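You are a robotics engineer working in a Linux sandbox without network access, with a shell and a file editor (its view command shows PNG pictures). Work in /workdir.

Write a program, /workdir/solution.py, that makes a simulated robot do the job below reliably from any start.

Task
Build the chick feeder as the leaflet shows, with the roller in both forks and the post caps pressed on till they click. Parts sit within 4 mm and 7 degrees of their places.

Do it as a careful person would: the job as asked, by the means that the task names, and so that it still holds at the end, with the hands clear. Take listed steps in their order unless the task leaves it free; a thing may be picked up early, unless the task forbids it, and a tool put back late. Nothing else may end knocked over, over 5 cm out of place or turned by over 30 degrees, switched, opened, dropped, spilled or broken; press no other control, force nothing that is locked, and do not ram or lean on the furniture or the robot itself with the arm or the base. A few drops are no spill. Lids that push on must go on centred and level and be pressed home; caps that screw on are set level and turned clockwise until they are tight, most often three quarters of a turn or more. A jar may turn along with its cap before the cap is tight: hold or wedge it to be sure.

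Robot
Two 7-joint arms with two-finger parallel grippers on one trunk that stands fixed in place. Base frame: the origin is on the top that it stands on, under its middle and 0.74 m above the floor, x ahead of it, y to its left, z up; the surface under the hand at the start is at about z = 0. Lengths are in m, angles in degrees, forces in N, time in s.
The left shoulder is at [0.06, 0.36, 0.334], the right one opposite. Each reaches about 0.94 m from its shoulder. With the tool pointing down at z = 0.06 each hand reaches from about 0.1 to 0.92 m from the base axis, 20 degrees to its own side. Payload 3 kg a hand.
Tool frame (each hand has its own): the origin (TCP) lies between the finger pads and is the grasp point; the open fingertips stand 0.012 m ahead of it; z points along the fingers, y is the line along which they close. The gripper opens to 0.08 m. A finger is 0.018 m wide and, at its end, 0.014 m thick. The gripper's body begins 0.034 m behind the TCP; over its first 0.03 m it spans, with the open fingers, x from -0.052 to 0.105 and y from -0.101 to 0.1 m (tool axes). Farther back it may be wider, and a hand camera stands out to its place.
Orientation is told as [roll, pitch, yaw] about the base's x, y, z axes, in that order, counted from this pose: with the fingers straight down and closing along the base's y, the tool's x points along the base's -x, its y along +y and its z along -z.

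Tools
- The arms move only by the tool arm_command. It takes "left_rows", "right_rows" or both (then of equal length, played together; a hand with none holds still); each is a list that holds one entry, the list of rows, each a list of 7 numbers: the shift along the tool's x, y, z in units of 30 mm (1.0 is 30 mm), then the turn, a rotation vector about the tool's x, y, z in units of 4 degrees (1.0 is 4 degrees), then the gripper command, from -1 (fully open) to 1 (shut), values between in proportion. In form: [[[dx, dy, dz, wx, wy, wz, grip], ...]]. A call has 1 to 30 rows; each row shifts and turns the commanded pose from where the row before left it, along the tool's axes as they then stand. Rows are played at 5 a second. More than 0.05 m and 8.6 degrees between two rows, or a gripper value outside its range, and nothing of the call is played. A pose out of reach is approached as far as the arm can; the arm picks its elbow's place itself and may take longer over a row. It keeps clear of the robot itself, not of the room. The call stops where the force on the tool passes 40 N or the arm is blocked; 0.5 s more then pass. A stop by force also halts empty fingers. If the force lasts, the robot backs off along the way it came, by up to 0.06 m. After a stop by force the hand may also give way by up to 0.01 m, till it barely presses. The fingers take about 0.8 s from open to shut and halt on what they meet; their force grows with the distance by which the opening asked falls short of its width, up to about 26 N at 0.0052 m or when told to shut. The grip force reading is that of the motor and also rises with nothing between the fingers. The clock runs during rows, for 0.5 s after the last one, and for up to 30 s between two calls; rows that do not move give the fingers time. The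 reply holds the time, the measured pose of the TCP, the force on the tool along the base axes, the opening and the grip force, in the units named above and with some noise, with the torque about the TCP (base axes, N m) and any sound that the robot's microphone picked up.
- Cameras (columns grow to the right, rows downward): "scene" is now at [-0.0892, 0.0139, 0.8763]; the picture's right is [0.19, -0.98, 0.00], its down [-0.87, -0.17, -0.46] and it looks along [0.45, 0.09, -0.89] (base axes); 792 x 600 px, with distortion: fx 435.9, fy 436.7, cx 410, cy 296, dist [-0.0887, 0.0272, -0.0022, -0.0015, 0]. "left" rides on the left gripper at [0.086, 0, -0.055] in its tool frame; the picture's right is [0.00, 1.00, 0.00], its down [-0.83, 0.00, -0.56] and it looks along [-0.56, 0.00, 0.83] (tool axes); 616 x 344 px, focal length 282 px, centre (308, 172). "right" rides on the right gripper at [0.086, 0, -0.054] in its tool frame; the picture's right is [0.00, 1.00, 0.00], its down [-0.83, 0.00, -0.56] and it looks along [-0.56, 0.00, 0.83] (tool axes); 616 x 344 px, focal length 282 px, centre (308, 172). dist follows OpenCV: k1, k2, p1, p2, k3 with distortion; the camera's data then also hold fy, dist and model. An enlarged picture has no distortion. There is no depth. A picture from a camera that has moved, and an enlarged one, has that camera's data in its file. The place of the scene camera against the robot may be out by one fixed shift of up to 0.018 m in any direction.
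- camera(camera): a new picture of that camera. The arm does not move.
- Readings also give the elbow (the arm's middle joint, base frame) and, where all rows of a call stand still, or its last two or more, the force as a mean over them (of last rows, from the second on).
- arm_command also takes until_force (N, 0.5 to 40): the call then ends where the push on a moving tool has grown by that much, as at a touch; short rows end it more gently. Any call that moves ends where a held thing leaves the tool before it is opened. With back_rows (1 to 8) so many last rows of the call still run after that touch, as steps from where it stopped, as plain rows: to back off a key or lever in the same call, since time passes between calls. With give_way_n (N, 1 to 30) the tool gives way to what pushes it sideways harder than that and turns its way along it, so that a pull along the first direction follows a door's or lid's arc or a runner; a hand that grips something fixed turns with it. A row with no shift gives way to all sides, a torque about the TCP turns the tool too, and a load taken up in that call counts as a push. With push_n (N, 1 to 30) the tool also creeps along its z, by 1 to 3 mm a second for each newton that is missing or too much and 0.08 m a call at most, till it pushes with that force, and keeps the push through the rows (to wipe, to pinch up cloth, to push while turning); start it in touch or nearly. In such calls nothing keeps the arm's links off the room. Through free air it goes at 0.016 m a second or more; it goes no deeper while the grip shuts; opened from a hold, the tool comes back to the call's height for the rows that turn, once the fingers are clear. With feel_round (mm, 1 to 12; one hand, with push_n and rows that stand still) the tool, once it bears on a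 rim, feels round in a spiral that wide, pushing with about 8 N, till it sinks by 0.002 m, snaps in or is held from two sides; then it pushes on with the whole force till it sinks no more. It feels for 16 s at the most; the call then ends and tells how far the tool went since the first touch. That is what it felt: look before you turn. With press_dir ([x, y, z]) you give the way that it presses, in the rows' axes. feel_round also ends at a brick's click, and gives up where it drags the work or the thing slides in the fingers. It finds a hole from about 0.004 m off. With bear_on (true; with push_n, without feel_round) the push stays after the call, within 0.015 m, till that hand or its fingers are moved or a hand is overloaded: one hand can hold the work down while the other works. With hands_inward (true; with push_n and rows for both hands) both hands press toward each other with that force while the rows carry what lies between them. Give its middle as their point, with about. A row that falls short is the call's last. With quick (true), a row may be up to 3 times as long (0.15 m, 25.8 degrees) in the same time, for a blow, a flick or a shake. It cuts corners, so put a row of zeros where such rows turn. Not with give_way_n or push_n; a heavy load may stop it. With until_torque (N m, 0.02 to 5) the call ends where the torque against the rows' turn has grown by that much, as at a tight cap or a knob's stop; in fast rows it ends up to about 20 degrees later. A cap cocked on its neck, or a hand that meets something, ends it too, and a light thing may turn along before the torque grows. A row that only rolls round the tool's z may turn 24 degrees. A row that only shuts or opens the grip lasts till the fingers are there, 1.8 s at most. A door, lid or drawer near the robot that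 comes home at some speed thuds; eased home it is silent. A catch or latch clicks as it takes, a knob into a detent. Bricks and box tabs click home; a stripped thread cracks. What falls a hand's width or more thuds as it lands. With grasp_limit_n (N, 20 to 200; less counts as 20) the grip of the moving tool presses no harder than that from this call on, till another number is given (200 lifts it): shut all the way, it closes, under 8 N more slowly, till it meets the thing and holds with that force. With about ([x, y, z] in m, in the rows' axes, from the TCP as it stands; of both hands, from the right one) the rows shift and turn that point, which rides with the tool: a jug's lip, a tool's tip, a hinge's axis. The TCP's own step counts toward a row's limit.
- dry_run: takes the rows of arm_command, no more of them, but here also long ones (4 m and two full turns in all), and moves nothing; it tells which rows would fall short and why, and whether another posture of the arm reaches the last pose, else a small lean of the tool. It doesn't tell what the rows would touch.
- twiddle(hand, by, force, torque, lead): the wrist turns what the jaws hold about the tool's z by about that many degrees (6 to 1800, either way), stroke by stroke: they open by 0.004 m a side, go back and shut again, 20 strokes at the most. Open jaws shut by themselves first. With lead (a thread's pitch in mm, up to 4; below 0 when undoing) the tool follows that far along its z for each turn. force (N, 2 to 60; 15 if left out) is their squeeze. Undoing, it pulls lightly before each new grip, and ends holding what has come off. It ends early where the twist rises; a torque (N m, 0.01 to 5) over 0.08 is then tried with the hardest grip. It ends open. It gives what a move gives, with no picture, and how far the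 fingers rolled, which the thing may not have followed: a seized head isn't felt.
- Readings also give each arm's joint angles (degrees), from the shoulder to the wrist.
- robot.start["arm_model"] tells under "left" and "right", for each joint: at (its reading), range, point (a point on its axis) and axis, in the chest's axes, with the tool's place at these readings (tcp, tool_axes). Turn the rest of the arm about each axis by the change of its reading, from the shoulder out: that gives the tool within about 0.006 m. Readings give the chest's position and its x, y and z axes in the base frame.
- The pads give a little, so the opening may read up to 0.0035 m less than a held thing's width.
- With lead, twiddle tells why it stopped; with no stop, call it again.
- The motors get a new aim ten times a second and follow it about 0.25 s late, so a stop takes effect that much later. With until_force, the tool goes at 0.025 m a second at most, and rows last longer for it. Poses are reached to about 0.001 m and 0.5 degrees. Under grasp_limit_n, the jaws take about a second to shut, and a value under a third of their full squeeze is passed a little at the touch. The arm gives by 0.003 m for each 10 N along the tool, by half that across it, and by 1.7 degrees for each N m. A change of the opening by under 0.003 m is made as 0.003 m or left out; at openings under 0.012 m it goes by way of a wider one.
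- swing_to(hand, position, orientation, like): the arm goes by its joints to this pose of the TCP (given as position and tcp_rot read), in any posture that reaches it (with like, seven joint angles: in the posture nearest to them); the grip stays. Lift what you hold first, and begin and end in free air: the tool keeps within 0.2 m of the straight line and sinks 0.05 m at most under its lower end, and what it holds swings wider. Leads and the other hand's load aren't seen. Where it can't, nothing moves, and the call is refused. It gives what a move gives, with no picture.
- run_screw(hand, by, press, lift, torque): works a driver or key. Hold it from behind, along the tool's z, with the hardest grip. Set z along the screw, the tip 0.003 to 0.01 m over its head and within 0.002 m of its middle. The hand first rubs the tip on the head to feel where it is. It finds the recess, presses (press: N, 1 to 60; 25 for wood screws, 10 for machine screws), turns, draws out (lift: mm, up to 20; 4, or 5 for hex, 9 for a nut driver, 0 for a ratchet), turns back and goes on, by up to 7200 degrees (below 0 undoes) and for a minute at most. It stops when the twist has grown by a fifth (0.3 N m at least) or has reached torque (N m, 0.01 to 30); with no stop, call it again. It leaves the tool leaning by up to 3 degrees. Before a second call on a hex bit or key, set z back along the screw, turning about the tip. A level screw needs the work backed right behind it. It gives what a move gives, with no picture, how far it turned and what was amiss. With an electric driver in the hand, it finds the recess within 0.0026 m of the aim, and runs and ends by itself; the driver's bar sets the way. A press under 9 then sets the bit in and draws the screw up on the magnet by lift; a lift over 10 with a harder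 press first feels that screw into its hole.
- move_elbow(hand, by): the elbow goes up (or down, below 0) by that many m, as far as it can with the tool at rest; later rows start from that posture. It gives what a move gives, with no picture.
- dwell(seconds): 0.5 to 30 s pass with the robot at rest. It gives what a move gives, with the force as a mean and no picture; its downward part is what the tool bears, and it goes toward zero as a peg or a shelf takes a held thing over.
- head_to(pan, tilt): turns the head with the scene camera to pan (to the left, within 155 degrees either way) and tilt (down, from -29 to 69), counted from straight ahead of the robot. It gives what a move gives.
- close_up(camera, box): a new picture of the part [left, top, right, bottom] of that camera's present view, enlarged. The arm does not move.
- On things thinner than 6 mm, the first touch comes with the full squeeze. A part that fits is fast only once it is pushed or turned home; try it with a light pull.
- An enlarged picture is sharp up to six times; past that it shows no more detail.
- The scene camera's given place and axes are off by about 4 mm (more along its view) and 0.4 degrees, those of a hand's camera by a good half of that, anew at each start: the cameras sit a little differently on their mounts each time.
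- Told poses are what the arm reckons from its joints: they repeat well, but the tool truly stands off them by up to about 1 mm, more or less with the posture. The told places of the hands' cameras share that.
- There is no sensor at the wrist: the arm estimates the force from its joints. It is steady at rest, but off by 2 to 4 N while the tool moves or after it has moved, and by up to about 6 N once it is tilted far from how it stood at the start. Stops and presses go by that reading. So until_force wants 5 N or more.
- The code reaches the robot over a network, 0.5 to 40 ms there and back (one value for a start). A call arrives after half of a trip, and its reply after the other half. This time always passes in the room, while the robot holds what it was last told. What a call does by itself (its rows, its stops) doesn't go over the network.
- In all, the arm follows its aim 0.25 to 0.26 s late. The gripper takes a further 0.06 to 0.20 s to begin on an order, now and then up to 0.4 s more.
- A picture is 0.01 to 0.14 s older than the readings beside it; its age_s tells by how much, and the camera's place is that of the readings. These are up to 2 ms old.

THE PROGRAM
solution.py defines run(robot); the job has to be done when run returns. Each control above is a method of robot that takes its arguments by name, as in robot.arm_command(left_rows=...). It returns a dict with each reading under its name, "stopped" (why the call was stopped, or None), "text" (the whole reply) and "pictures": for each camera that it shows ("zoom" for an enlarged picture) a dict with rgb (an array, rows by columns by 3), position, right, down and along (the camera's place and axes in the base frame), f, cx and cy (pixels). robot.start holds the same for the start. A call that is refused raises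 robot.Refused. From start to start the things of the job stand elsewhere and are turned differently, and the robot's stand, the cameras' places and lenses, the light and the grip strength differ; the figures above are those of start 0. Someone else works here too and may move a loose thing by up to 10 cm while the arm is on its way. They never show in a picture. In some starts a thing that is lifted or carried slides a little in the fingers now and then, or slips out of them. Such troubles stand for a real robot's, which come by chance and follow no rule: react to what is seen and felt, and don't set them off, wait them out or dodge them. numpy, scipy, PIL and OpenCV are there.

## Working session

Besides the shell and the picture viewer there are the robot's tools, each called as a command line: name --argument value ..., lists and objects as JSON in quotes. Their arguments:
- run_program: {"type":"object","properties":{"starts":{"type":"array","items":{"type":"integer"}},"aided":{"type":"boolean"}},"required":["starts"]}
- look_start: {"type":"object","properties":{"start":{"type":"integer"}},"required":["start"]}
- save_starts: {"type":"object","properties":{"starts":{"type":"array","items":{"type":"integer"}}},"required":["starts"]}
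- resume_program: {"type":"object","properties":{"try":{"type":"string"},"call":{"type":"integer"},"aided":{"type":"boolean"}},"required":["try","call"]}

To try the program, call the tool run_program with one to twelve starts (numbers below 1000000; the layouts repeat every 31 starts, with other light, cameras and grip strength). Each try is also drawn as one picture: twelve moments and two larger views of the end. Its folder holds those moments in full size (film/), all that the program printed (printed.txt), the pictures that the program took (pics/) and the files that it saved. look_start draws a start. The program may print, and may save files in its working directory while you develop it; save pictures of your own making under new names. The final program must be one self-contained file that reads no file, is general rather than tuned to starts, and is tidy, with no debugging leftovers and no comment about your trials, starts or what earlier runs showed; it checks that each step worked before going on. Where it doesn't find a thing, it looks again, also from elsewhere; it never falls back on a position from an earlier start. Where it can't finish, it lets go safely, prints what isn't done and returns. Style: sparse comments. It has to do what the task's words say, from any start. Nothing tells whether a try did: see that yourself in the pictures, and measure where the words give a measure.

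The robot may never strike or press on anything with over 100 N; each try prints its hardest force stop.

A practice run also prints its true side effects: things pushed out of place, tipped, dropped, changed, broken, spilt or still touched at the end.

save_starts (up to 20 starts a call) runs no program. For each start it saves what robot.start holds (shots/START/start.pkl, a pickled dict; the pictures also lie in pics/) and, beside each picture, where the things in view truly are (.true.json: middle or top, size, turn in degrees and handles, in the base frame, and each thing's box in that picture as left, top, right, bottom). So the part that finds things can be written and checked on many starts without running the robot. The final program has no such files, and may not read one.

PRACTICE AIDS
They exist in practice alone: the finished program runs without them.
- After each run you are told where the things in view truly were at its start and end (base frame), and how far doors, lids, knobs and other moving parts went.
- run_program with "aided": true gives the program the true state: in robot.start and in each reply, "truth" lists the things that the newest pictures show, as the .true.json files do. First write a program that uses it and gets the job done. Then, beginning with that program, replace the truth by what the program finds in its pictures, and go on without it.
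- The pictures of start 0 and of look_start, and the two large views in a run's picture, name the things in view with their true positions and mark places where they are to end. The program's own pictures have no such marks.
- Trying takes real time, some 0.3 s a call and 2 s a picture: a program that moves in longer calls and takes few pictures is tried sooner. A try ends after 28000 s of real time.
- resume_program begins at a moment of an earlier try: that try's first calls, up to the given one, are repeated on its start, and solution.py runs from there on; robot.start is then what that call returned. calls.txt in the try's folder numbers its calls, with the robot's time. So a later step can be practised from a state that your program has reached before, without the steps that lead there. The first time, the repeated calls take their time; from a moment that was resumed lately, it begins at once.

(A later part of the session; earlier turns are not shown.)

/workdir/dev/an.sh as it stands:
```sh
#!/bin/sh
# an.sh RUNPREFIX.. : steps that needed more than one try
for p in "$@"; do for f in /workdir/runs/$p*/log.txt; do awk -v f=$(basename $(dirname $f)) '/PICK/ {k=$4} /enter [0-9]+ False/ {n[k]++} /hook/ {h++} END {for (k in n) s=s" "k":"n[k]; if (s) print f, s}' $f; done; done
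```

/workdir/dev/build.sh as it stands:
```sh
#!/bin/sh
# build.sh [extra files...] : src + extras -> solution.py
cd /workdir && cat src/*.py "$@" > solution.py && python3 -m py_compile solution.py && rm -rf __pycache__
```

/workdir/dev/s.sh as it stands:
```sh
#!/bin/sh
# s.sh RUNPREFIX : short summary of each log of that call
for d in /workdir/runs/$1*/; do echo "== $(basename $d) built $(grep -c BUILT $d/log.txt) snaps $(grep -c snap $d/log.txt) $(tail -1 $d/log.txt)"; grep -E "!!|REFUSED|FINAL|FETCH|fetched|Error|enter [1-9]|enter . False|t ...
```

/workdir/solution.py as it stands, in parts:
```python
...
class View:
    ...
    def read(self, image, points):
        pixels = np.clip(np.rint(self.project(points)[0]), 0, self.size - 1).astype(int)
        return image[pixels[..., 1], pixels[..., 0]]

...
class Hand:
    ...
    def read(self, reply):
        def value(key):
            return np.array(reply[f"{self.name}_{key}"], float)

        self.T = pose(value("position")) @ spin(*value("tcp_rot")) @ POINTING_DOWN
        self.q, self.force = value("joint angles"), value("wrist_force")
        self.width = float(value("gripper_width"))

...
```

```bash
cd /workdir && dev/s.sh 076 | grep -v -E "REFUSED|Refusal the|FETCH"; dev/an.sh 076
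```

```text
== 076_start264 built 13 snaps 2 END t=633 calls 635 real 831 cpu 101
 fetched False [183.6 -253.9 0.0][0.0 0.0 -115.3]
 fetched True [150.8 -160.4 0.0][-0.1 0.1 -115.3]
 FINAL trough 1.0/0 divider 1.4/0 hoop 1.0/2 post 0.5/0 roller 1.0/0 cap 1.0/0
== 076_start265 built 13 snaps 2 END t=617 calls 514 real 771 cpu 66
 fetched True [550.2 358.8 13.0][-0.1 0.0 81.5]
 enter 0 False -2.2
 enter 1 True -5.4
 FINAL trough 1.4/0 divider 1.4/0 hoop 2.2/2 post 0.5/0 roller 1.0/0 cap 0.0/0
== 076_start266 built 13 snaps 2 END t=567 calls 539 real 757 cpu 63
 fetched True [229.9 160.0 13.0][0.0 -0.2 -95.4]
 FINAL trough 1.4/0 divider 1.4/0 hoop 1.0/0 post 1.1/0 roller 2.2/0 cap 1.0/0
== 076_start267 built 13 snaps 2 END t=601 calls 500 real 770 cpu 70
 !! Moved the cap lies otherwise than it seemed
 enter 0 False -1.9
 enter 1 True -4.8
 FINAL trough 1.0/0 divider 1.4/0 hoop 1.4/2 post 0.5/1 roller 0.0/0 cap 1.0/1
== 076_start268 built 13 snaps 2 END t=580 calls 479 real 756 cpu 66
 FINAL trough 1.0/0 divider 1.0/0 hoop 2.0/3 post 1.1/1 roller 1.0/0 cap 2.0/1
== 076_start269 built 13 snaps 2 END t=590 calls 485 real 740 cpu 68
 enter 1 True -6.6
 FINAL trough 1.4/0 divider 1.0/0 hoop 2.0/3 post 0.5/0 roller 1.0/0 cap 1.0/0
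== 076_start270 built 13 snaps 2 END t=636 calls 579 real 846 cpu 70
 fetched True [230.2 -239.5 0.0][-0.1 -0.1 88.5]
 enter 0 False -2.9
 enter 1 True -6.0
 FINAL trough 1.0/0 divider 2.2/0 hoop 2.8/2 post 1.1/0 roller 2.8/0 cap 1.0/0
== 076_start271 built 13 snaps 2 END t=590 calls 495 real 775 cpu 62
 enter 1 True -5.1
 FINAL trough 0.0/0 divider 1.0/0 hoop 2.0/3 post 0.5/0 roller 1.0/0 cap 0.0/0
== 076_start272 built 13 snaps 2 END t=630 calls 530 real 805 cpu 70
 !! Dropped the trough slipped out of the fingers
 enter 1 True -5.8
 FINAL trough 1.0/0 divider 2.0/0 hoop 1.4/2 post 1.5/1 roller 2.2/0 cap 1.4/1
== 076_start273 built 13 snaps 2 END t=612 calls 522 real 816 cpu 88
 !! Dropped the roller slipped out of the fingers
 FINAL trough 1.0/0 divider 1.4/0 hoop 1.0/0 post 0.5/0 roller 1.0/0 cap 0.0/0
== 076_start274 built 13 snaps 2 END t=695 calls 658 real 925 cpu 107
 !! Blocked there is no clear way for the left arm
 fetched True [389.8 600.1 13.0][0.2 0.1 -11.4]
 FINAL trough 1.4/0 divider 1.4/0 hoop 2.2/2 post 0.5/0 roller 2.0/0 cap 0.0/0
== 076_start275 built 13 snaps 2 END t=610 calls 503 real 782 cpu 65
 !! Moved the cap has been moved
 FINAL trough 1.4/0 divider 1.0/0 hoop 2.0/3 post 1.1/0 roller 2.0/0 cap 1.4/0
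076_start265  cap:1
076_start267  cap:1
076_start270  hoop:1
```

```bash
cd /workdir && dev/build.sh && cmp solution.py dev/solution_070.py && cmp solution.py runs/070_start240/solution.py && echo same && sed -n 1,97p src/a_head.py && grep -n "#" solution.py | cut -c1-170 && awk 'length>135' solution.py | wc -l && (python3 -m pyflakes solution.py 2>/dev/null || true)
```

```text
same
"""Builds the chick feeder: trough, dividers, hoops, posts, roller, caps.

Poses are 4x4 matrices in the base frame. Parts are found by colour, located by fitting
their edges to pictures, and measured again in the fingers just before they go in.
"""
import copy
import itertools
from collections import namedtuple

import cv2
import numpy as np
from scipy.linalg import block_diag
from scipy.spatial.distance import cdist
from scipy.spatial.transform import Rotation

MM = 0.001
DEG = np.pi / 180
HANDS = ("left", "right")
UP = np.array([0.0, 0.0, 1.0])


class Trouble(Exception):
    """A step did not work out."""


# ---------------------------------------------------------------- poses

def pose(position=(0, 0, 0), rotation=None):
    T = np.eye(4)
    T[:3, 3] = position
    if rotation is not None:
        T[:3, :3] = rotation
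    return T


def turn(vector):
    return Rotation.from_rotvec(vector).as_matrix()


def spin(x=0.0, y=0.0, z=0.0):
    return pose(rotation=Rotation.from_euler("xyz", [x, y, z], degrees=True).as_matrix())


def shift(x=0.0, y=0.0, z=0.0):
    return pose((x, y, z))


def inverse(T):
    return pose(-T[:3, :3].T @ T[:3, 3], T[:3, :3].T)


def carry(T, points):
    return np.asarray(points, float) @ T[:3, :3].T + T[:3, 3]


def nudged(T, delta):
    """T shifted by delta[:3] and turned about its own origin by delta[3:], in base axes."""
    return pose(T[:3, 3] + delta[:3], turn(delta[3:]) @ T[:3, :3])


def offset(A, B):
    """The nudge that takes A to B."""
    return np.r_[B[:3, 3] - A[:3, 3], Rotation.from_matrix(B[:3, :3] @ A[:3, :3].T).as_rotvec()]


def apart(A, B):
    """Distance in m and angle in degrees between two poses."""
    d = offset(A, B)
    return np.linalg.norm(d[:3]), np.linalg.norm(d[3:]) / DEG


def heading_of(T):
    return np.arctan2(T[1, 0], T[0, 0]) / DEG


def unit(v):
    v = np.asarray(v, float)
    return v / np.maximum(np.linalg.norm(v, axis=-1, keepdims=True), 1e-12)


def spread(mm, degrees, axes=None):
    """Covariance of a pose from its standard deviations along and about the given axes."""
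    C = np.diag(np.r_[np.broadcast_to(mm, 3) * MM, np.broadcast_to(degrees, 3) * DEG] ** 2)
    if axes is None:
        return C
    A = np.kron(np.eye(2), axes[:3, :3])
    return A @ C @ A.T


def lever(arm):
    """Takes a nudge about one point to the same motion about the point that lies arm from it."""
    A = np.eye(6)
    A[:3, 3:] = np.cross(np.eye(3), arm).T
    return A


POINTING_DOWN = spin(y=180)
26:# ---------------------------------------------------------------- poses
100:# ---------------------------------------------------------------- shapes
304:# ---------------------------------------------------------------- pictures and edge fitting
543:# ---------------------------------------------------------------- finding things by colour
573:LYING_POST_TINT = tinted(15, 31, 0.4, 1)  # its upper side mirrors the light
574:BEYOND_WOOD_TINT = tinted(43, 64, 0.68, 1)  # a yellow that the wood does not reach in the shade
588:OPENINGS = {  # the way that an opening faces, points in it and points beside it
728:    if shape is CAP:  # so stubby that it may as well lie flat or on a side
802:# ---------------------------------------------------------------- the arms' geometry
949:# ---------------------------------------------------------------- the robot
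1116:                picture = dict(picture, position=carry(hand.T, hand.lens))  # the tool's reading is the finer one
1148:# ---------------------------------------------------------------- the room and the ways through it
1224:        self.to_come = []  # parts imagined in their places, when planning ahead
1260:        self.fine = self.cost < 7 and not cornered  # good enough to put the part in with
1293:PINCHES = {  # for parts that have fallen: a point, the line of the jaws or else of the wire, the width in mm
1302:TIGHT = 8  # the cost of a pose that the robot only just allows
1303:MEETING = (0.35, -0.12, 0.26), (0.55, 0.12, 0.36)  # the space in which a part changes hands
1573:        floor = UNSEEN, shift(z=np.clip(low - 0.06, 0, 0.13))  # things may have been moved, so no way dips without need
1612:        trees = [[[end[0]]] + [[end[0], q] for q in end[1:]] for end in (outs, ins)]  # each branch from its root on
1626:# ---------------------------------------------------------------- the job
1645:        self.hover = self.entry + 0.04 + 0.4 * shape.half[0]  # a long part may have tipped in the fingers
1664:    # ---- getting about
1721:    # ---- finding things
1884:    # ---- picking up
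1906:        for side in (-0.06, 0.06) * (grasp.width < 0.01):  # thin parts are seen edge on from straight above
1925:        if grasp not in GRASPS[part.shape]:  # round a fallen part the fingertips go down to what it lies on
1933:        hand.hold = shift(y=-miss[1, 3]) @ miss @ inverse(shut)  # the jaws centre the part
1958:    # ---- putting in
2011:        edge_on = hand.width < 0.01 and not aside  # only a view from the side tells how a thin part has slid
2107:        if apart(hand.aim, hand.T)[0] > 2 * MM:  # a hand that still presses would spring on as it opens
2110:        if hand.held_width > 12 * MM:  # jaws that part at once can flick a light part aside
2143:    # ---- the steps
2182:            for fallen in (True, False):  # a fallen part may be in the way
2287:    except Exception as trouble:  # whatever it was, the hands are emptied and cleared
2
```

```bash
cd /workdir && python3 - <<'E'
import ast,re,collections
src=open('solution.py').read(); t=ast.parse(src)
names=collections.Counter(re.findall(r'[A-Za-z_][A-Za-z_0-9]*',src))
defs=[]
for n in ast.walk(t):
    if isinstance(n,(ast.FunctionDef,ast.ClassDef)): defs.append(n.name)
    if isinstance(n,ast.Assign):
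        for x in n.targets:
            for y in ast.walk(x):
                if isinstance(y,ast.Name): defs.append(y.id)
                if isinstance(y,ast.Attribute): defs.append(y.attr)
    if isinstance(n,(ast.Import,ast.ImportFrom)):
        defs+= [a.asname or a.name for a in n.names]
print('unused:',sorted({d for d in defs if names[d]<2}))
for f in ast.walk(t):
    if isinstance(f,ast.FunctionDef):
        used={n.id for n in ast.walk(f) if isinstance(n,ast.Name) and isinstance(n.ctx,ast.Load)}
        st={n.id for n in ast.walk(f) if isinstance(n,ast.Name) and isinstance(n.ctx,ast.Store)}|{a.arg for a in f.args.args}
        u=st-used-{'_','self'}
        if u: print(f.name,u)
E
```

```text
unused: ['DIST_L2', 'distanceTransform']
gather {'depth'}
```

```bash
cd /workdir && grep -n "distanceTransform" solution.py; grep -n "def gather" -A22 solution.py; awk 'length>135' solution.py; grep -rh "Stopped\|Not done\|no click\|While clearing" runs/06[1-9]*/printed.txt runs/07*/printed.txt | sort | uniq -c
```

```text
692:    fresh[(marks > 0) & (cv2.distanceTransform(np.uint8(~alike), cv2.DIST_L2, 3) < 6 * per_mm)] = 0
408:    def gather(self, shape, T, view, cov, own, rest):
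409-        points, tangent = carry(T, shape.spots), shape.tangent @ T[:3, :3].T
410-        normal = unit(np.cross(tangent, points - view.eye))
411-        points = points + normal * shape.radius[:, None]
412-        normal = unit(np.cross(tangent, points - view.eye))
413-        sight = unit(points - view.eye)
414-        pixels, depth = view.project(points)
415-        length = np.linalg.norm(np.cross(tangent, sight), axis=1)
416-        keep = view.shows(pixels) & (length > 0.15)
417-        index = np.flatnonzero(keep)
418-        probe = points[index] + (normal * np.sign(shape.radius)[:, None] - 2 * sight)[index] * (
419-            0.42 * np.abs(shape.radius[index, None]))
420-        index = index[~own.hide(view.eye, probe, -0.15 * MM) & ~rest.hide(view.eye, points[index] - sight[index] * MM)]
421-        if not len(index):
422-            empty = np.zeros((0, self.PEAKS))
423-            return np.zeros((0, 8)), empty, empty, empty[:, 0], empty[:, 0], np.zeros(0, int), np.zeros((0, 3))
424-        points, tangent, normal, pixels = points[index], tangent[index], normal[index], pixels[index]
425-
426-        lengthwise = (view.project(points + tangent * 1e-4)[0] - pixels) / 1e-4
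427-        across = unit(lengthwise)[:, ::-1] * (1, -1)
428-        scale = (((view.project(points + normal * 1e-4)[0] - pixels) / 1e-4) * across).sum(1)
429-        across, scale = across * np.sign(scale)[:, None], np.abs(scale)
430-        slope = np.hstack([normal, np.cross(points - T[:3, 3], normal)])
            aim = noise.normal(grown[noise.integers(len(grown))][-1] + noise.random() * (ends[1 - turn_of % 2] - ends[turn_of % 2]) / 2,
            view = self.peek(self.rig.hands, spots[best] + grid(0, 0, (0, 10, 20)), 0.3, np.random.default_rng(best).permutation(12) * 30)
      3 Not done: cap.
      2 Stopped: no cap was found that can be taken.
      1 Stopped: the hand does not get to the cap.
```

```bash
cd /workdir && dev/build.sh dev/dbg.py
```

```text
(no output)
```

run_program --starts '[276,277,278,279,280,281,282,283,284,286,287,288]' --aided true

```text
start 276: the program ran to its end; ended at 573 s after 733 calls; force stops 0; side effects: none; picture: runs/077_start276/film.png
truly, at the start (base frame, m): feed trough middle [0.148, 0.171, 0.02], turned -152.0 degrees; wire hoop middle [0.415, -0.15, 0.052], turned -90.0 degrees; wire hoop middle [0.415, -0.194, 0.052], turned -90.0 degrees; wire hoop middle [0.415, -0.238, 0.052], turned -90.0 degrees; wire hoop middle [0.415, -0.282, 0.052], turned -90.0 degrees; wire hoop middle [0.415, -0.326, 0.052], turned -90.0 degrees; trough divider middle [0.28, -0.15, 0.033], turned -90.0 degrees; forked post middle [0.375, 0.48, 0.076], turned -90.0 degrees; trough divider middle [0.28, -0.2, 0.033], turned -90.0 degrees; forked post middle [0.375, 0.405, 0.076], turned -90.0 degrees; guard roller middle [0.34, 0.335, 0.017], turned 0.0 degrees; post cap middle [0.275, -0.273, 0.009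], turned 1.0 degrees; post cap middle [0.165, -0.258, 0.009], turned 98.0 degrees; leaflet middle [0.638, 0.005, 0.133], turned -98.0 degrees; feeder base middle [0.385, 0.09, 0.019], turned -90.0 degrees
truly, at the end (base frame, m): feed trough middle [0.385, 0.09, 0.051], turned 90.0 degrees; wire hoop middle [0.386, -0.005, 0.064], turned -90.0 degrees; wire hoop middle [0.385, 0.042, 0.064], turned -90.0 degrees; wire hoop middle [0.385, 0.09, 0.064], turned -90.0 degrees; wire hoop middle [0.385, 0.14, 0.064], turned -90.0 degrees; wire hoop middle [0.385, 0.186, 0.064], turned -90.0 degrees; trough divider middle [0.385, 0.065, 0.063], turned -90.0 degrees; forked post middle [0.385, -0.053, 0.087], turned 90.0 degrees; trough divider middle [0.386, 0.114, 0.063], turned -90.0 degrees; forked post middle [0.385, 0.233, 0.087], turned -90.0 degrees; guard roller middle [0.385, 0.091, 0.136], turned -90.0 degrees; post cap middle [0.385, -0.052, 0.16], turned 0.0 degrees; post cap middle [0.385, 0.233, 0.16], turned 91.0 degrees
The feeder is built.

start 277: the program ran to its end; ended at 612 s after 550 calls; force stops 0; side effects: none; picture: runs/077_start277/film.png
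truly, at the start (base frame, m): feed trough middle [0.17, 0.158, 0.02], turned -147.0 degrees; wire hoop middle [0.415, -0.15, 0.052], turned -90.0 degrees; wire hoop middle [0.415, -0.194, 0.052], turned -90.0 degrees; wire hoop middle [0.415, -0.238, 0.052], turned -90.0 degrees; wire hoop middle [0.415, -0.282, 0.052], turned -90.0 degrees; wire hoop middle [0.415, -0.326, 0.052], turned -90.0 degrees; trough divider middle [0.28, -0.15, 0.033], turned -90.0 degrees; forked post middle [0.375, 0.48, 0.076], turned -90.0 degrees; trough divider middle [0.28, -0.2, 0.033], turned -90.0 degrees; forked post middle [0.375, 0.405, 0.076], turned -90.0 degrees; guard roller middle [0.287, 0.465, 0.013], turned -95.0 degrees; post cap middle [0.264, -0.277, 0.009], turned -87.0 degrees; post cap middle [0.276, -0.433, 0.009], turned 47.0 degrees; leaflet middle [0.66, 0.016, 0.133], turned -87.0 degrees; feeder base middle [0.385, 0.09, 0.019], turned -90.0 degrees
truly, at the end (base frame, m): feed trough middle [0.385, 0.09, 0.051], turned -90.0 degrees; wire hoop middle [0.385, -0.008, 0.064], turned -90.0 degrees; wire hoop middle [0.386, 0.042, 0.064], turned -90.0 degrees; wire hoop middle [0.385, 0.09, 0.064], turned -90.0 degrees; wire hoop middle [0.385, 0.138, 0.064], turned -90.0 degrees; wire hoop middle [0.386, 0.186, 0.064], turned -90.0 degrees; trough divider middle [0.386, 0.066, 0.063], turned -90.0 degrees; forked post middle [0.385, -0.053, 0.087], turned -90.0 degrees; trough divider middle [0.386, 0.113, 0.063], turned -90.0 degrees; forked post middle [0.385, 0.233, 0.087], turned -90.0 degrees; guard roller middle [0.385, 0.089, 0.136], turned 90.0 degrees; post cap middle [0.385, -0.053, 0.16], turned -90.0 degrees; post cap middle [0.385,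 0.233, 0.16], turned 0.0 degrees
The feeder is built.

start 278: the program ran to its end; ended at 653 s after 696 calls; force stops 0; side effects: none; picture: runs/077_start278/film.png
truly, at the start (base frame, m): feed trough middle [0.158, -0.103, 0.02], turned 74.0 degrees; wire hoop middle [0.415, -0.349, 0.052], turned -90.0 degrees; wire hoop middle [0.415, -0.393, 0.052], turned -90.0 degrees; wire hoop middle [0.415, -0.437, 0.052], turned -90.0 degrees; wire hoop middle [0.415, -0.481, 0.052], turned -90.0 degrees; wire hoop middle [0.415, -0.525, 0.052], turned -90.0 degrees; trough divider middle [0.28, -0.35, 0.033], turned -90.0 degrees; forked post middle [0.375, 0.28, 0.076], turned -90.0 degrees; trough divider middle [0.28, -0.4, 0.033], turned -90.0 degrees; forked post middle [0.375, 0.205, 0.076], turned -90.0 degrees; guard roller middle [0.297, 0.27, 0.013], turned -94.0 degrees; post cap middle [0.229, -0.263, 0.009], turned 12.0 degrees; leaflet middle [0.588, -0.188, 0.133], turned -90.0 degrees; feeder base middle [0.385, -0.11, 0.019], turned -90.0 degrees
truly, at the end (base frame, m): feed trough middle [0.385, -0.11, 0.051], turned 90.0 degrees; wire hoop middle [0.385, -0.204, 0.064], turned -90.0 degrees; wire hoop middle [0.386, -0.014, 0.064], turned -90.0 degrees; wire hoop middle [0.386, -0.158, 0.064], turned -90.0 degrees; wire hoop middle [0.386, -0.11, 0.064], turned -91.0 degrees; wire hoop middle [0.386, -0.062, 0.064], turned -91.0 degrees; trough divider middle [0.385, -0.135, 0.063], turned -90.0 degrees; forked post middle [0.386, 0.034, 0.087], turned -90.0 degrees; trough divider middle [0.385, -0.087, 0.063], turned -90.0 degrees; forked post middle [0.386, -0.253, 0.087], turned -90.0 degrees; guard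 roller middle [0.386, -0.11, 0.136], turned -90.0 degrees; post cap middle [0.386, 0.034, 0.16], turned -90.0 degrees; post cap middle [0.386, -0.253, 0.16], turned -1.0 degrees
The feeder is built.

start 279: the program ran to its end; ended at 630 s after 557 calls; force stops 0; side effects: none; picture: runs/077_start279/film.png
truly, at the start (base frame, m): feed trough middle [0.217, 0.078, 0.02], turned 73.0 degrees; wire hoop middle [0.415, -0.15, 0.052], turned -90.0 degrees; wire hoop middle [0.415, -0.194, 0.052], turned -90.0 degrees; wire hoop middle [0.415, -0.238, 0.052], turned -90.0 degrees; wire hoop middle [0.415, -0.282, 0.052], turned -90.0 degrees; wire hoop middle [0.415, -0.326, 0.052], turned -90.0 degrees; trough divider middle [0.28, -0.15, 0.033], turned -90.0 degrees; forked post middle [0.375, 0.48, 0.076], turned -90.0 degrees; trough divider middle [0.28, -0.2, 0.033], turned -90.0 degrees; forked post middle [0.375, 0.405, 0.076], turned -90.0 degrees; guard roller middle [0.34, 0.335, 0.017], turned 0.0 degrees; post cap middle [0.511, -0.026, 0.009], turned -123.0 degrees; post cap middle [0.275, -0.345, 0.009], turned -86.0 degrees; leaflet middle [0.667, 0.109, 0.133], turned -85.0 degrees; feeder base middle [0.385, 0.09, 0.019], turned -90.0 degrees
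truly, at the end (base frame, m): feed trough middle [0.385, 0.09, 0.051], turned 90.0 degrees; wire hoop middle [0.385, -0.006, 0.064], turned -90.0 degrees; wire hoop middle [0.386, 0.042, 0.064], turned -90.0 degrees; wire hoop middle [0.385, 0.09, 0.064], turned -90.0 degrees; wire hoop middle [0.385, 0.14, 0.064], turned -90.0 degrees; wire hoop middle [0.385, 0.186, 0.064], turned -90.0 degrees; trough divider middle [0.385, 0.066, 0.063], turned -90.0 degrees; forked post middle [0.385, -0.053, 0.087], turned 90.0 degrees; trough divider middle [0.385, 0.114, 0.063], turned -90.0 degrees; forked post middle [0.385, 0.233, 0.087], turned -90.0 degrees; guard roller middle [0.386, 0.092, 0.136], turned -90.0 degrees; post cap middle [0.385, 0.233, 0.16], turned -91.0 degrees; post cap middle [0.385, -0.053, 0.16], turned -90.0 degrees
The feeder is built.

start 280: the program ran to its end; ended at 548 s after 477 calls; force stops 0; side effects: none; picture: runs/077_start280/film.png
truly, at the start (base frame, m): feed trough middle [0.185, 0.154, 0.02], turned -118.0 degrees; wire hoop middle [0.415, -0.15, 0.052], turned -90.0 degrees; wire hoop middle [0.415, -0.194, 0.052], turned -90.0 degrees; wire hoop middle [0.415, -0.238, 0.052], turned -90.0 degrees; wire hoop middle [0.415, -0.282, 0.052], turned -90.0 degrees; wire hoop middle [0.415, -0.326, 0.052], turned -90.0 degrees; trough divider middle [0.28, -0.15, 0.033], turned -90.0 degrees; forked post middle [0.375, 0.48, 0.076], turned -90.0 degrees; trough divider middle [0.28, -0.2, 0.033], turned -90.0 degrees; forked post middle [0.375, 0.405, 0.076], turned -90.0 degrees; guard roller middle [0.34, 0.335, 0.017], turned 0.0 degrees; post cap middle [0.521, -0.1, 0.009], turned 137.0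 degrees; post cap middle [0.182, -0.265, 0.009], turned -135.0 degrees; leaflet middle [0.671, 0.098, 0.133], turned -90.0 degrees; feeder base middle [0.385, 0.09, 0.019], turned -90.0 degrees
truly, at the end (base frame, m): feed trough middle [0.385, 0.091, 0.051], turned -90.0 degrees; wire hoop middle [0.385, -0.005, 0.064], turned -90.0 degrees; wire hoop middle [0.385, 0.042, 0.064], turned -90.0 degrees; wire hoop middle [0.385, 0.092, 0.064], turned -90.0 degrees; wire hoop middle [0.385, 0.139, 0.064], turned -90.0 degrees; wire hoop middle [0.385, 0.187, 0.064], turned -90.0 degrees; trough divider middle [0.385, 0.066, 0.063], turned -90.0 degrees; forked post middle [0.385, -0.053, 0.087], turned 90.0 degrees; trough divider middle [0.385, 0.114, 0.063], turned -90.0 degrees; forked post middle [0.385, 0.234, 0.087], turned -90.0 degrees; guard roller middle [0.385, 0.093, 0.136], turned -90.0 degrees; post cap middle [0.385, -0.053, 0.16], turned 90.0 degrees; post cap middle [0.385, 0.235, 0.16], turned -180.0 degrees
The feeder is built.

start 281: the program ran to its end; ended at 574 s after 507 calls; force stops 0; side effects: none; picture: runs/077_start281/film.png
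truly, at the start (base frame, m): feed trough middle [0.205, 0.041, 0.02], turned -70.0 degrees; wire hoop middle [0.415, -0.249, 0.052], turned -90.0 degrees; wire hoop middle [0.415, -0.293, 0.052], turned -90.0 degrees; wire hoop middle [0.415, -0.337, 0.052], turned -90.0 degrees; wire hoop middle [0.415, -0.381, 0.052], turned -90.0 degrees; wire hoop middle [0.415, -0.425, 0.052], turned -90.0 degrees; trough divider middle [0.28, -0.25, 0.033], turned -90.0 degrees; forked post middle [0.375, 0.38, 0.076], turned -90.0 degrees; trough divider middle [0.28, -0.3, 0.033], turned -90.0 degrees; forked post middle [0.375, 0.305, 0.076], turned -90.0 degrees; guard roller middle [0.285, 0.372, 0.013], turned 90.0 degrees; post cap middle [0.524, -0.202, 0.009], turned -119.0 degrees; post cap middle [0.224, -0.161, 0.009], turned -144.0 degrees; leaflet middle [0.639, 0.067, 0.133], turned -96.0 degrees; feeder base middle [0.385, -0.01, 0.019], turned -90.0 degrees
truly, at the end (base frame, m): feed trough middle [0.384, -0.01, 0.051], turned -90.0 degrees; wire hoop middle [0.385, -0.104, 0.064], turned -90.0 degrees; wire hoop middle [0.385, -0.056, 0.064], turned -90.0 degrees; wire hoop middle [0.386, -0.01, 0.064], turned -90.0 degrees; wire hoop middle [0.385, 0.086, 0.064], turned -90.0 degrees; wire hoop middle [0.385, 0.038, 0.064], turned -90.0 degrees; trough divider middle [0.385, -0.033, 0.063], turned -90.0 degrees; forked post middle [0.385, 0.134, 0.087], turned -90.0 degrees; trough divider middle [0.385, 0.015, 0.063], turned -90.0 degrees; forked post middle [0.385, -0.153, 0.087], turned -90.0 degrees; guard roller middle [0.385, -0.006, 0.136], turned 90.0 degrees; post cap middle [0.385, -0.153, 0.16], turned -90.0 degrees; post cap middle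 [0.385, 0.135, 0.16], turned 180.0 degrees
The feeder is built.

start 282: the program ran to its end; ended at 595 s after 520 calls; force stops 0; side effects: none; picture: runs/077_start282/film.png
truly, at the start (base frame, m): feed trough middle [0.117, -0.047, 0.02], turned -100.0 degrees; wire hoop middle [0.365, -0.299, 0.052], turned -90.0 degrees; wire hoop middle [0.365, -0.343, 0.052], turned -90.0 degrees; wire hoop middle [0.365, -0.387, 0.052], turned -90.0 degrees; wire hoop middle [0.365, -0.431, 0.052], turned -90.0 degrees; wire hoop middle [0.365, -0.475, 0.052], turned -90.0 degrees; trough divider middle [0.23, -0.3, 0.033], turned -90.0 degrees; forked post middle [0.325, 0.33, 0.076], turned -90.0 degrees; trough divider middle [0.23, -0.35, 0.033], turned -90.0 degrees; forked post middle [0.325, 0.255, 0.076], turned -90.0 degrees; guard roller middle [0.2, 0.185, 0.017], turned -174.0 degrees; post cap middle [0.032, -0.153, 0.009], turned 172.0 degrees; post cap middle [0.474, -0.249, 0.009], turned 128.0 degrees; leaflet middle [0.615, -0.127, 0.133], turned -90.0 degrees; feeder base middle [0.335, -0.06, 0.019], turned -90.0 degrees
truly, at the end (base frame, m): feed trough middle [0.335, -0.06, 0.051], turned -90.0 degrees; wire hoop middle [0.335, -0.156, 0.064], turned -90.0 degrees; wire hoop middle [0.336, -0.108, 0.064], turned -90.0 degrees; wire hoop middle [0.335, -0.012, 0.064], turned -90.0 degrees; wire hoop middle [0.335, -0.062, 0.064], turned -90.0 degrees; wire hoop middle [0.335, 0.036, 0.064], turned -90.0 degrees; trough divider middle [0.335, -0.084, 0.063], turned -90.0 degrees; forked post middle [0.335, 0.083, 0.087], turned -90.0 degrees; trough divider middle [0.335, -0.036, 0.063], turned -90.0 degrees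; forked post middle [0.336, -0.203, 0.087], turned -90.0 degrees; guard roller middle [0.336, -0.061, 0.136], turned 90.0 degrees; post cap middle [0.335, 0.082, 0.16], turned 0.0 degrees; post cap middle [0.336, -0.203, 0.16], turned 90.0 degrees
The feeder is built.

start 283: the program ran to its end; ended at 611 s after 507 calls; force stops 0; side effects: none; picture: runs/077_start283/film.png
truly, at the start (base frame, m): feed trough middle [0.121, -0.02, 0.02], turned 75.0 degrees; wire hoop middle [0.415, -0.249, 0.052], turned -90.0 degrees; wire hoop middle [0.415, -0.293, 0.052], turned -90.0 degrees; wire hoop middle [0.415, -0.337, 0.052], turned -90.0 degrees; wire hoop middle [0.415, -0.381, 0.052], turned -90.0 degrees; wire hoop middle [0.415, -0.425, 0.052], turned -90.0 degrees; trough divider middle [0.28, -0.25, 0.033], turned -90.0 degrees; forked post middle [0.375, 0.38, 0.076], turned -90.0 degrees; trough divider middle [0.28, -0.3, 0.033], turned -90.0 degrees; forked post middle [0.375, 0.305, 0.076], turned -90.0 degrees; guard roller middle [0.34, 0.235, 0.017], turned 0.0 degrees; post cap middle [0.485, -0.083, 0.009], turned 107.0 degrees; post cap middle [0.264, -0.481, 0.009], turned 79.0 degrees; leaflet middle [0.633, -0.034, 0.133], turned -90.0 degrees; feeder base middle [0.385, -0.01, 0.019], turned -90.0 degrees
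truly, at the end (base frame, m): feed trough middle [0.385, -0.01, 0.051], turned 90.0 degrees; wire hoop middle [0.385, -0.105, 0.064], turned -90.0 degrees; wire hoop middle [0.386, -0.059, 0.064], turned -90.0 degrees; wire hoop middle [0.386, -0.01, 0.064], turned -90.0 degrees; wire hoop middle [0.385, 0.086, 0.064], turned -90.0 degrees; wire hoop middle [0.386, 0.04, 0.064], turned -90.0 degrees; trough divider middle [0.386, -0.034, 0.063], turned -90.0 degrees; forked post middle [0.385, 0.133, 0.087], turned -90.0 degrees; trough divider middle [0.385, 0.013, 0.063], turned -90.0 degrees; forked post middle [0.385, -0.153, 0.087], turned -90.0 degrees; guard roller middle [0.386, -0.01, 0.136], turned -90.0 degrees; post cap middle [0.385, -0.153, 0.16], turned 90.0 degrees; post cap middle [0.385, 0.133, 0.16], turned -90.0 degrees
The feeder is built.

start 284: the program ran to its end; ended at 612 s after 622 calls; force stops 0; side effects: none; picture: runs/077_start284/film.png
truly, at the start (base frame, m): feed trough middle [0.136, 0.05, 0.02], turned -66.0 degrees; wire hoop middle [0.365, -0.25, 0.052], turned -90.0 degrees; wire hoop middle [0.365, -0.294, 0.052], turned -90.0 degrees; wire hoop middle [0.365, -0.338, 0.052], turned -90.0 degrees; wire hoop middle [0.365, -0.382, 0.052], turned -90.0 degrees; wire hoop middle [0.365, -0.426, 0.052], turned -90.0 degrees; trough divider middle [0.23, -0.25, 0.033], turned -90.0 degrees; forked post middle [0.325, 0.38, 0.076], turned -90.0 degrees; trough divider middle [0.23, -0.3, 0.033], turned -90.0 degrees; forked post middle [0.325, 0.305, 0.076], turned -90.0 degrees; guard roller middle [0.29, 0.235, 0.017], turned 0.0 degrees; post cap middle [0.198, -0.386, 0.009], turned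 -67.0 degrees; post cap middle [0.173, -0.188, 0.009], turned -108.0 degrees; leaflet middle [0.555, -0.045, 0.133], turned -83.0 degrees; feeder base middle [0.335, -0.01, 0.019], turned -90.0 degrees
truly, at the end (base frame, m): feed trough middle [0.336, -0.011, 0.051], turned -90.0 degrees; wire hoop middle [0.336, -0.106, 0.064], turned -90.0 degrees; wire hoop middle [0.336, -0.059, 0.064], turned -90.0 degrees; wire hoop middle [0.335, -0.01, 0.064], turned -90.0 degrees; wire hoop middle [0.335, 0.085, 0.064], turned -90.0 degrees; wire hoop middle [0.336, 0.039, 0.064], turned -90.0 degrees; trough divider middle [0.336, -0.035, 0.063], turned -90.0 degrees; forked post middle [0.335, 0.133, 0.087], turned -90.0 degrees; trough divider middle [0.336, 0.013, 0.063], turned -90.0 degrees; forked post middle [0.335, -0.153, 0.087], turned -90.0 degrees; guard roller middle [0.335, -0.009, 0.136], turned -90.0 degrees; post cap middle [0.335, -0.153, 0.16], turned 0.0 degrees; post cap middle [0.335, 0.133, 0.16], turned -90.0 degrees
The feeder is built.

start 286: the program ran to its end; ended at 572 s after 499 calls; force stops 0; side effects: none; picture: runs/077_start286/film.png
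truly, at the start (base frame, m): feed trough middle [0.178, 0.058, 0.02], turned 122.0 degrees; wire hoop middle [0.415, -0.1, 0.052], turned -90.0 degrees; wire hoop middle [0.415, -0.144, 0.052], turned -90.0 degrees; wire hoop middle [0.415, -0.188, 0.052], turned -90.0 degrees; wire hoop middle [0.415, -0.232, 0.052], turned -90.0 degrees; wire hoop middle [0.415, -0.276, 0.052], turned -90.0 degrees; trough divider middle [0.28, -0.1, 0.033], turned -90.0 degrees; forked post middle [0.375, 0.53, 0.076], turned -90.0 degrees; trough divider middle [0.28, -0.15, 0.033], turned -90.0 degrees; forked post middle [0.375, 0.455, 0.076], turned -90.0 degrees; guard roller middle [0.34, 0.385, 0.017], turned 0.0 degrees; post cap middle [0.37, -0.315, 0.009], turned 107.0 degrees; post cap middle [0.198, -0.213, 0.009], turned 4.0 degrees; leaflet middle [0.596, 0.062, 0.133], turned -86.0 degrees; feeder base middle [0.385, 0.14, 0.019], turned -90.0 degrees
truly, at the end (base frame, m): feed trough middle [0.385, 0.14, 0.051], turned 90.0 degrees; wire hoop middle [0.385, 0.044, 0.064], turned -90.0 degrees; wire hoop middle [0.385, 0.14, 0.064], turned -91.0 degrees; wire hoop middle [0.386, 0.092, 0.064], turned -90.0 degrees; wire hoop middle [0.385, 0.188, 0.064], turned -91.0 degrees; wire hoop middle [0.385, 0.236, 0.064], turned -90.0 degrees; trough divider middle [0.385, 0.116, 0.063], turned -90.0 degrees; forked post middle [0.385, -0.003, 0.087], turned 90.0 degrees; trough divider middle [0.386, 0.165, 0.063], turned -90.0 degrees; forked post middle [0.385, 0.283, 0.087], turned -90.0 degrees; guard roller middle [0.385, 0.14, 0.136], turned -90.0 degrees; post cap middle [0.385, -0.003, 0.16], turned 90.0 degrees; post cap middle [0.385, 0.283, 0.16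], turned 0.0 degrees
The feeder is built.

start 287: the program ran to its end; ended at 600 s after 555 calls; force stops 0; side effects: none; picture: runs/077_start287/film.png
truly, at the start (base frame, m): feed trough middle [0.187, 0.125, 0.02], turned -119.0 degrees; wire hoop middle [0.415, -0.15, 0.052], turned -90.0 degrees; wire hoop middle [0.415, -0.194, 0.052], turned -90.0 degrees; wire hoop middle [0.415, -0.238, 0.052], turned -90.0 degrees; wire hoop middle [0.415, -0.282, 0.052], turned -90.0 degrees; wire hoop middle [0.415, -0.326, 0.052], turned -90.0 degrees; trough divider middle [0.28, -0.15, 0.033], turned -90.0 degrees; forked post middle [0.375, 0.48, 0.076], turned -90.0 degrees; trough divider middle [0.28, -0.2, 0.033], turned -90.0 degrees; forked post middle [0.375, 0.405, 0.076], turned -90.0 degrees; guard roller middle [0.525, 0.197, 0.013], turned -82.0 degrees; post cap middle [0.62, -0.265, 0.009], turned 53.0 degrees; post cap middle [0.263, -0.417, 0.009], turned 110.0 degrees; leaflet middle [0.676, 0.087, 0.133], turned -90.0 degrees; feeder base middle [0.385, 0.09, 0.019], turned -90.0 degrees
truly, at the end (base frame, m): feed trough middle [0.385, 0.091, 0.051], turned -90.0 degrees; wire hoop middle [0.385, -0.007, 0.064], turned -90.0 degrees; wire hoop middle [0.384, 0.091, 0.064], turned -90.0 degrees; wire hoop middle [0.385, 0.043, 0.064], turned -90.0 degrees; wire hoop middle [0.385, 0.139, 0.064], turned -90.0 degrees; wire hoop middle [0.385, 0.185, 0.064], turned -90.0 degrees; trough divider middle [0.386, 0.066, 0.063], turned -90.0 degrees; forked post middle [0.385, -0.052, 0.087], turned 90.0 degrees; trough divider middle [0.386, 0.114, 0.063], turned -90.0 degrees; forked post middle [0.384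, 0.234, 0.087], turned -90.0 degrees; guard roller middle [0.384, 0.091, 0.136], turned -90.0 degrees; post cap middle [0.385, -0.052, 0.16], turned 91.0 degrees; post cap middle [0.384, 0.234, 0.16], turned 91.0 degrees
The feeder is built.

start 288: the program ran to its end; ended at 695 s after 869 calls; force stops 0; side effects: none; picture: runs/077_start288/film.png
truly, at the start (base frame, m): feed trough middle [0.172, 0.001, 0.02], turned 102.0 degrees; wire hoop middle [0.415, -0.199, 0.052], turned -90.0 degrees; wire hoop middle [0.415, -0.243, 0.052], turned -90.0 degrees; wire hoop middle [0.415, -0.287, 0.052], turned -90.0 degrees; wire hoop middle [0.415, -0.331, 0.052], turned -90.0 degrees; wire hoop middle [0.415, -0.375, 0.052], turned -90.0 degrees; trough divider middle [0.28, -0.2, 0.033], turned -90.0 degrees; forked post middle [0.375, 0.43, 0.076], turned -90.0 degrees; trough divider middle [0.28, -0.25, 0.033], turned -90.0 degrees; forked post middle [0.375, 0.355, 0.076], turned -90.0 degrees; guard roller middle [0.34, 0.285, 0.017], turned 0.0 degrees; post cap middle [0.064, -0.072, 0.009], turned 33.0 degrees; post cap middle [0.245, -0.428, 0.009], turned -100.0 degrees; leaflet middle [0.653, -0.063, 0.133], turned -97.0 degrees; feeder base middle [0.385, 0.04, 0.019], turned -90.0 degrees
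truly, at the end (base frame, m): feed trough middle [0.385, 0.04, 0.051], turned 90.0 degrees; wire hoop middle [0.385, -0.056, 0.064], turned -90.0 degrees; wire hoop middle [0.385, -0.007, 0.064], turned -90.0 degrees; wire hoop middle [0.385, 0.04, 0.064], turned -90.0 degrees; wire hoop middle [0.385, 0.088, 0.064], turned -90.0 degrees; wire hoop middle [0.385, 0.136, 0.064], turned -90.0 degrees; trough divider middle [0.385, 0.016, 0.063], turned -90.0 degrees; forked post middle [0.384, 0.183, 0.087], turned -90.0 degrees; trough divider middle [0.384, 0.064, 0.063], turned -90.0 degrees; forked post middle [0.385, -0.103, 0.087], turned -90.0 degrees; guard roller middle [0.384, 0.041, 0.136], turned -90.0 degrees; post cap middle [0.385, -0.103, 0.16], turned 89.0 degrees; post cap middle [0.384, 0.183, 0.16], turned -179.0 degrees
The feeder is built.
```

```bash
cd /workdir && dev/build.sh && dev/s.sh 077 | grep -v -E "REFUSED|Refusal the|FETCH|enter|fetched True"; dev/an.sh 077
```

```text
== 077_start276 built 13 snaps 2 END t=573 calls 733 real 791 cpu 68
 !! Moved the trough has been moved
== 077_start277 built 13 snaps 2 END t=612 calls 550 real 774 cpu 72
 !! Dropped the post slipped out of the fingers
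 FINAL trough 0.0/0 divider 1.4/0 hoop 2.0/2 post 0.5/0 roller 1.0/0 cap 0.0/0
== 077_start278 built 13 snaps 2 END t=653 calls 696 real 837 cpu 69
 FINAL trough 0.0/0 divider 1.0/0 hoop 2.0/2 post 1.5/0 roller 1.0/0 cap 1.4/0
== 077_start279 built 13 snaps 2 END t=630 calls 557 real 822 cpu 54
 FINAL trough 0.0/0 divider 0.0/0 hoop 2.0/3 post 0.5/0 roller 2.2/0 cap 0.0/0
== 077_start280 built 13 snaps 2 END t=548 calls 477 real 685 cpu 49
 FINAL trough 1.0/0 divider 0.0/0 hoop 2.0/3 post 1.1/1 roller 3.0/0 cap 2.0/1
== 077_start281 built 13 snaps 2 END t=574 calls 507 real 747 cpu 55
 !! Moved the cap has been moved
 FINAL trough 1.0/0 divider 1.0/0 hoop 2.0/3 post 1.1/1 roller 4.0/0 cap 2.0/1
== 077_start282 built 13 snaps 2 END t=595 calls 520 real 762 cpu 69
 !! Dropped the divider slipped out of the fingers
 FINAL trough 0.0/0 divider 0.0/0 hoop 2.0/2 post 1.1/0 roller 1.4/0 cap 1.0/0
== 077_start283 built 13 snaps 2 END t=611 calls 507 real 764 cpu 63
 FINAL trough 0.0/0 divider 1.0/0 hoop 2.2/3 post 0.5/0 roller 1.0/0 cap 0.0/0
== 077_start284 built 13 snaps 2 END t=612 calls 622 real 776 cpu 76
 FINAL trough 1.4/0 divider 1.4/0 hoop 1.4/2 post 0.5/0 roller 1.0/0 cap 0.0/0
== 077_start286 built 13 snaps 2 END t=572 calls 499 real 713 cpu 51
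 FINAL trough 0.0/0 divider 1.4/0 hoop 1.0/0 post 0.5/0 roller 0.0/0 cap 0.0/0
== 077_start287 built 13 snaps 2 END t=600 calls 555 real 765 cpu 58
 FINAL trough 1.0/0 divider 1.0/0 hoop 1.4/3 post 1.5/0 roller 1.4/0 cap 1.4/0
== 077_start288 built 13 snaps 2 END t=695 calls 869 real 922 cpu 92
 FINAL trough 0.0/0 divider 1.0/0 hoop 1.0/2 post 1.1/0 roller 1.4/0 cap 1.0/0
077_start279  cap:3
077_start281  cap:1
077_start283  hoop:1
077_start286  cap:1
```

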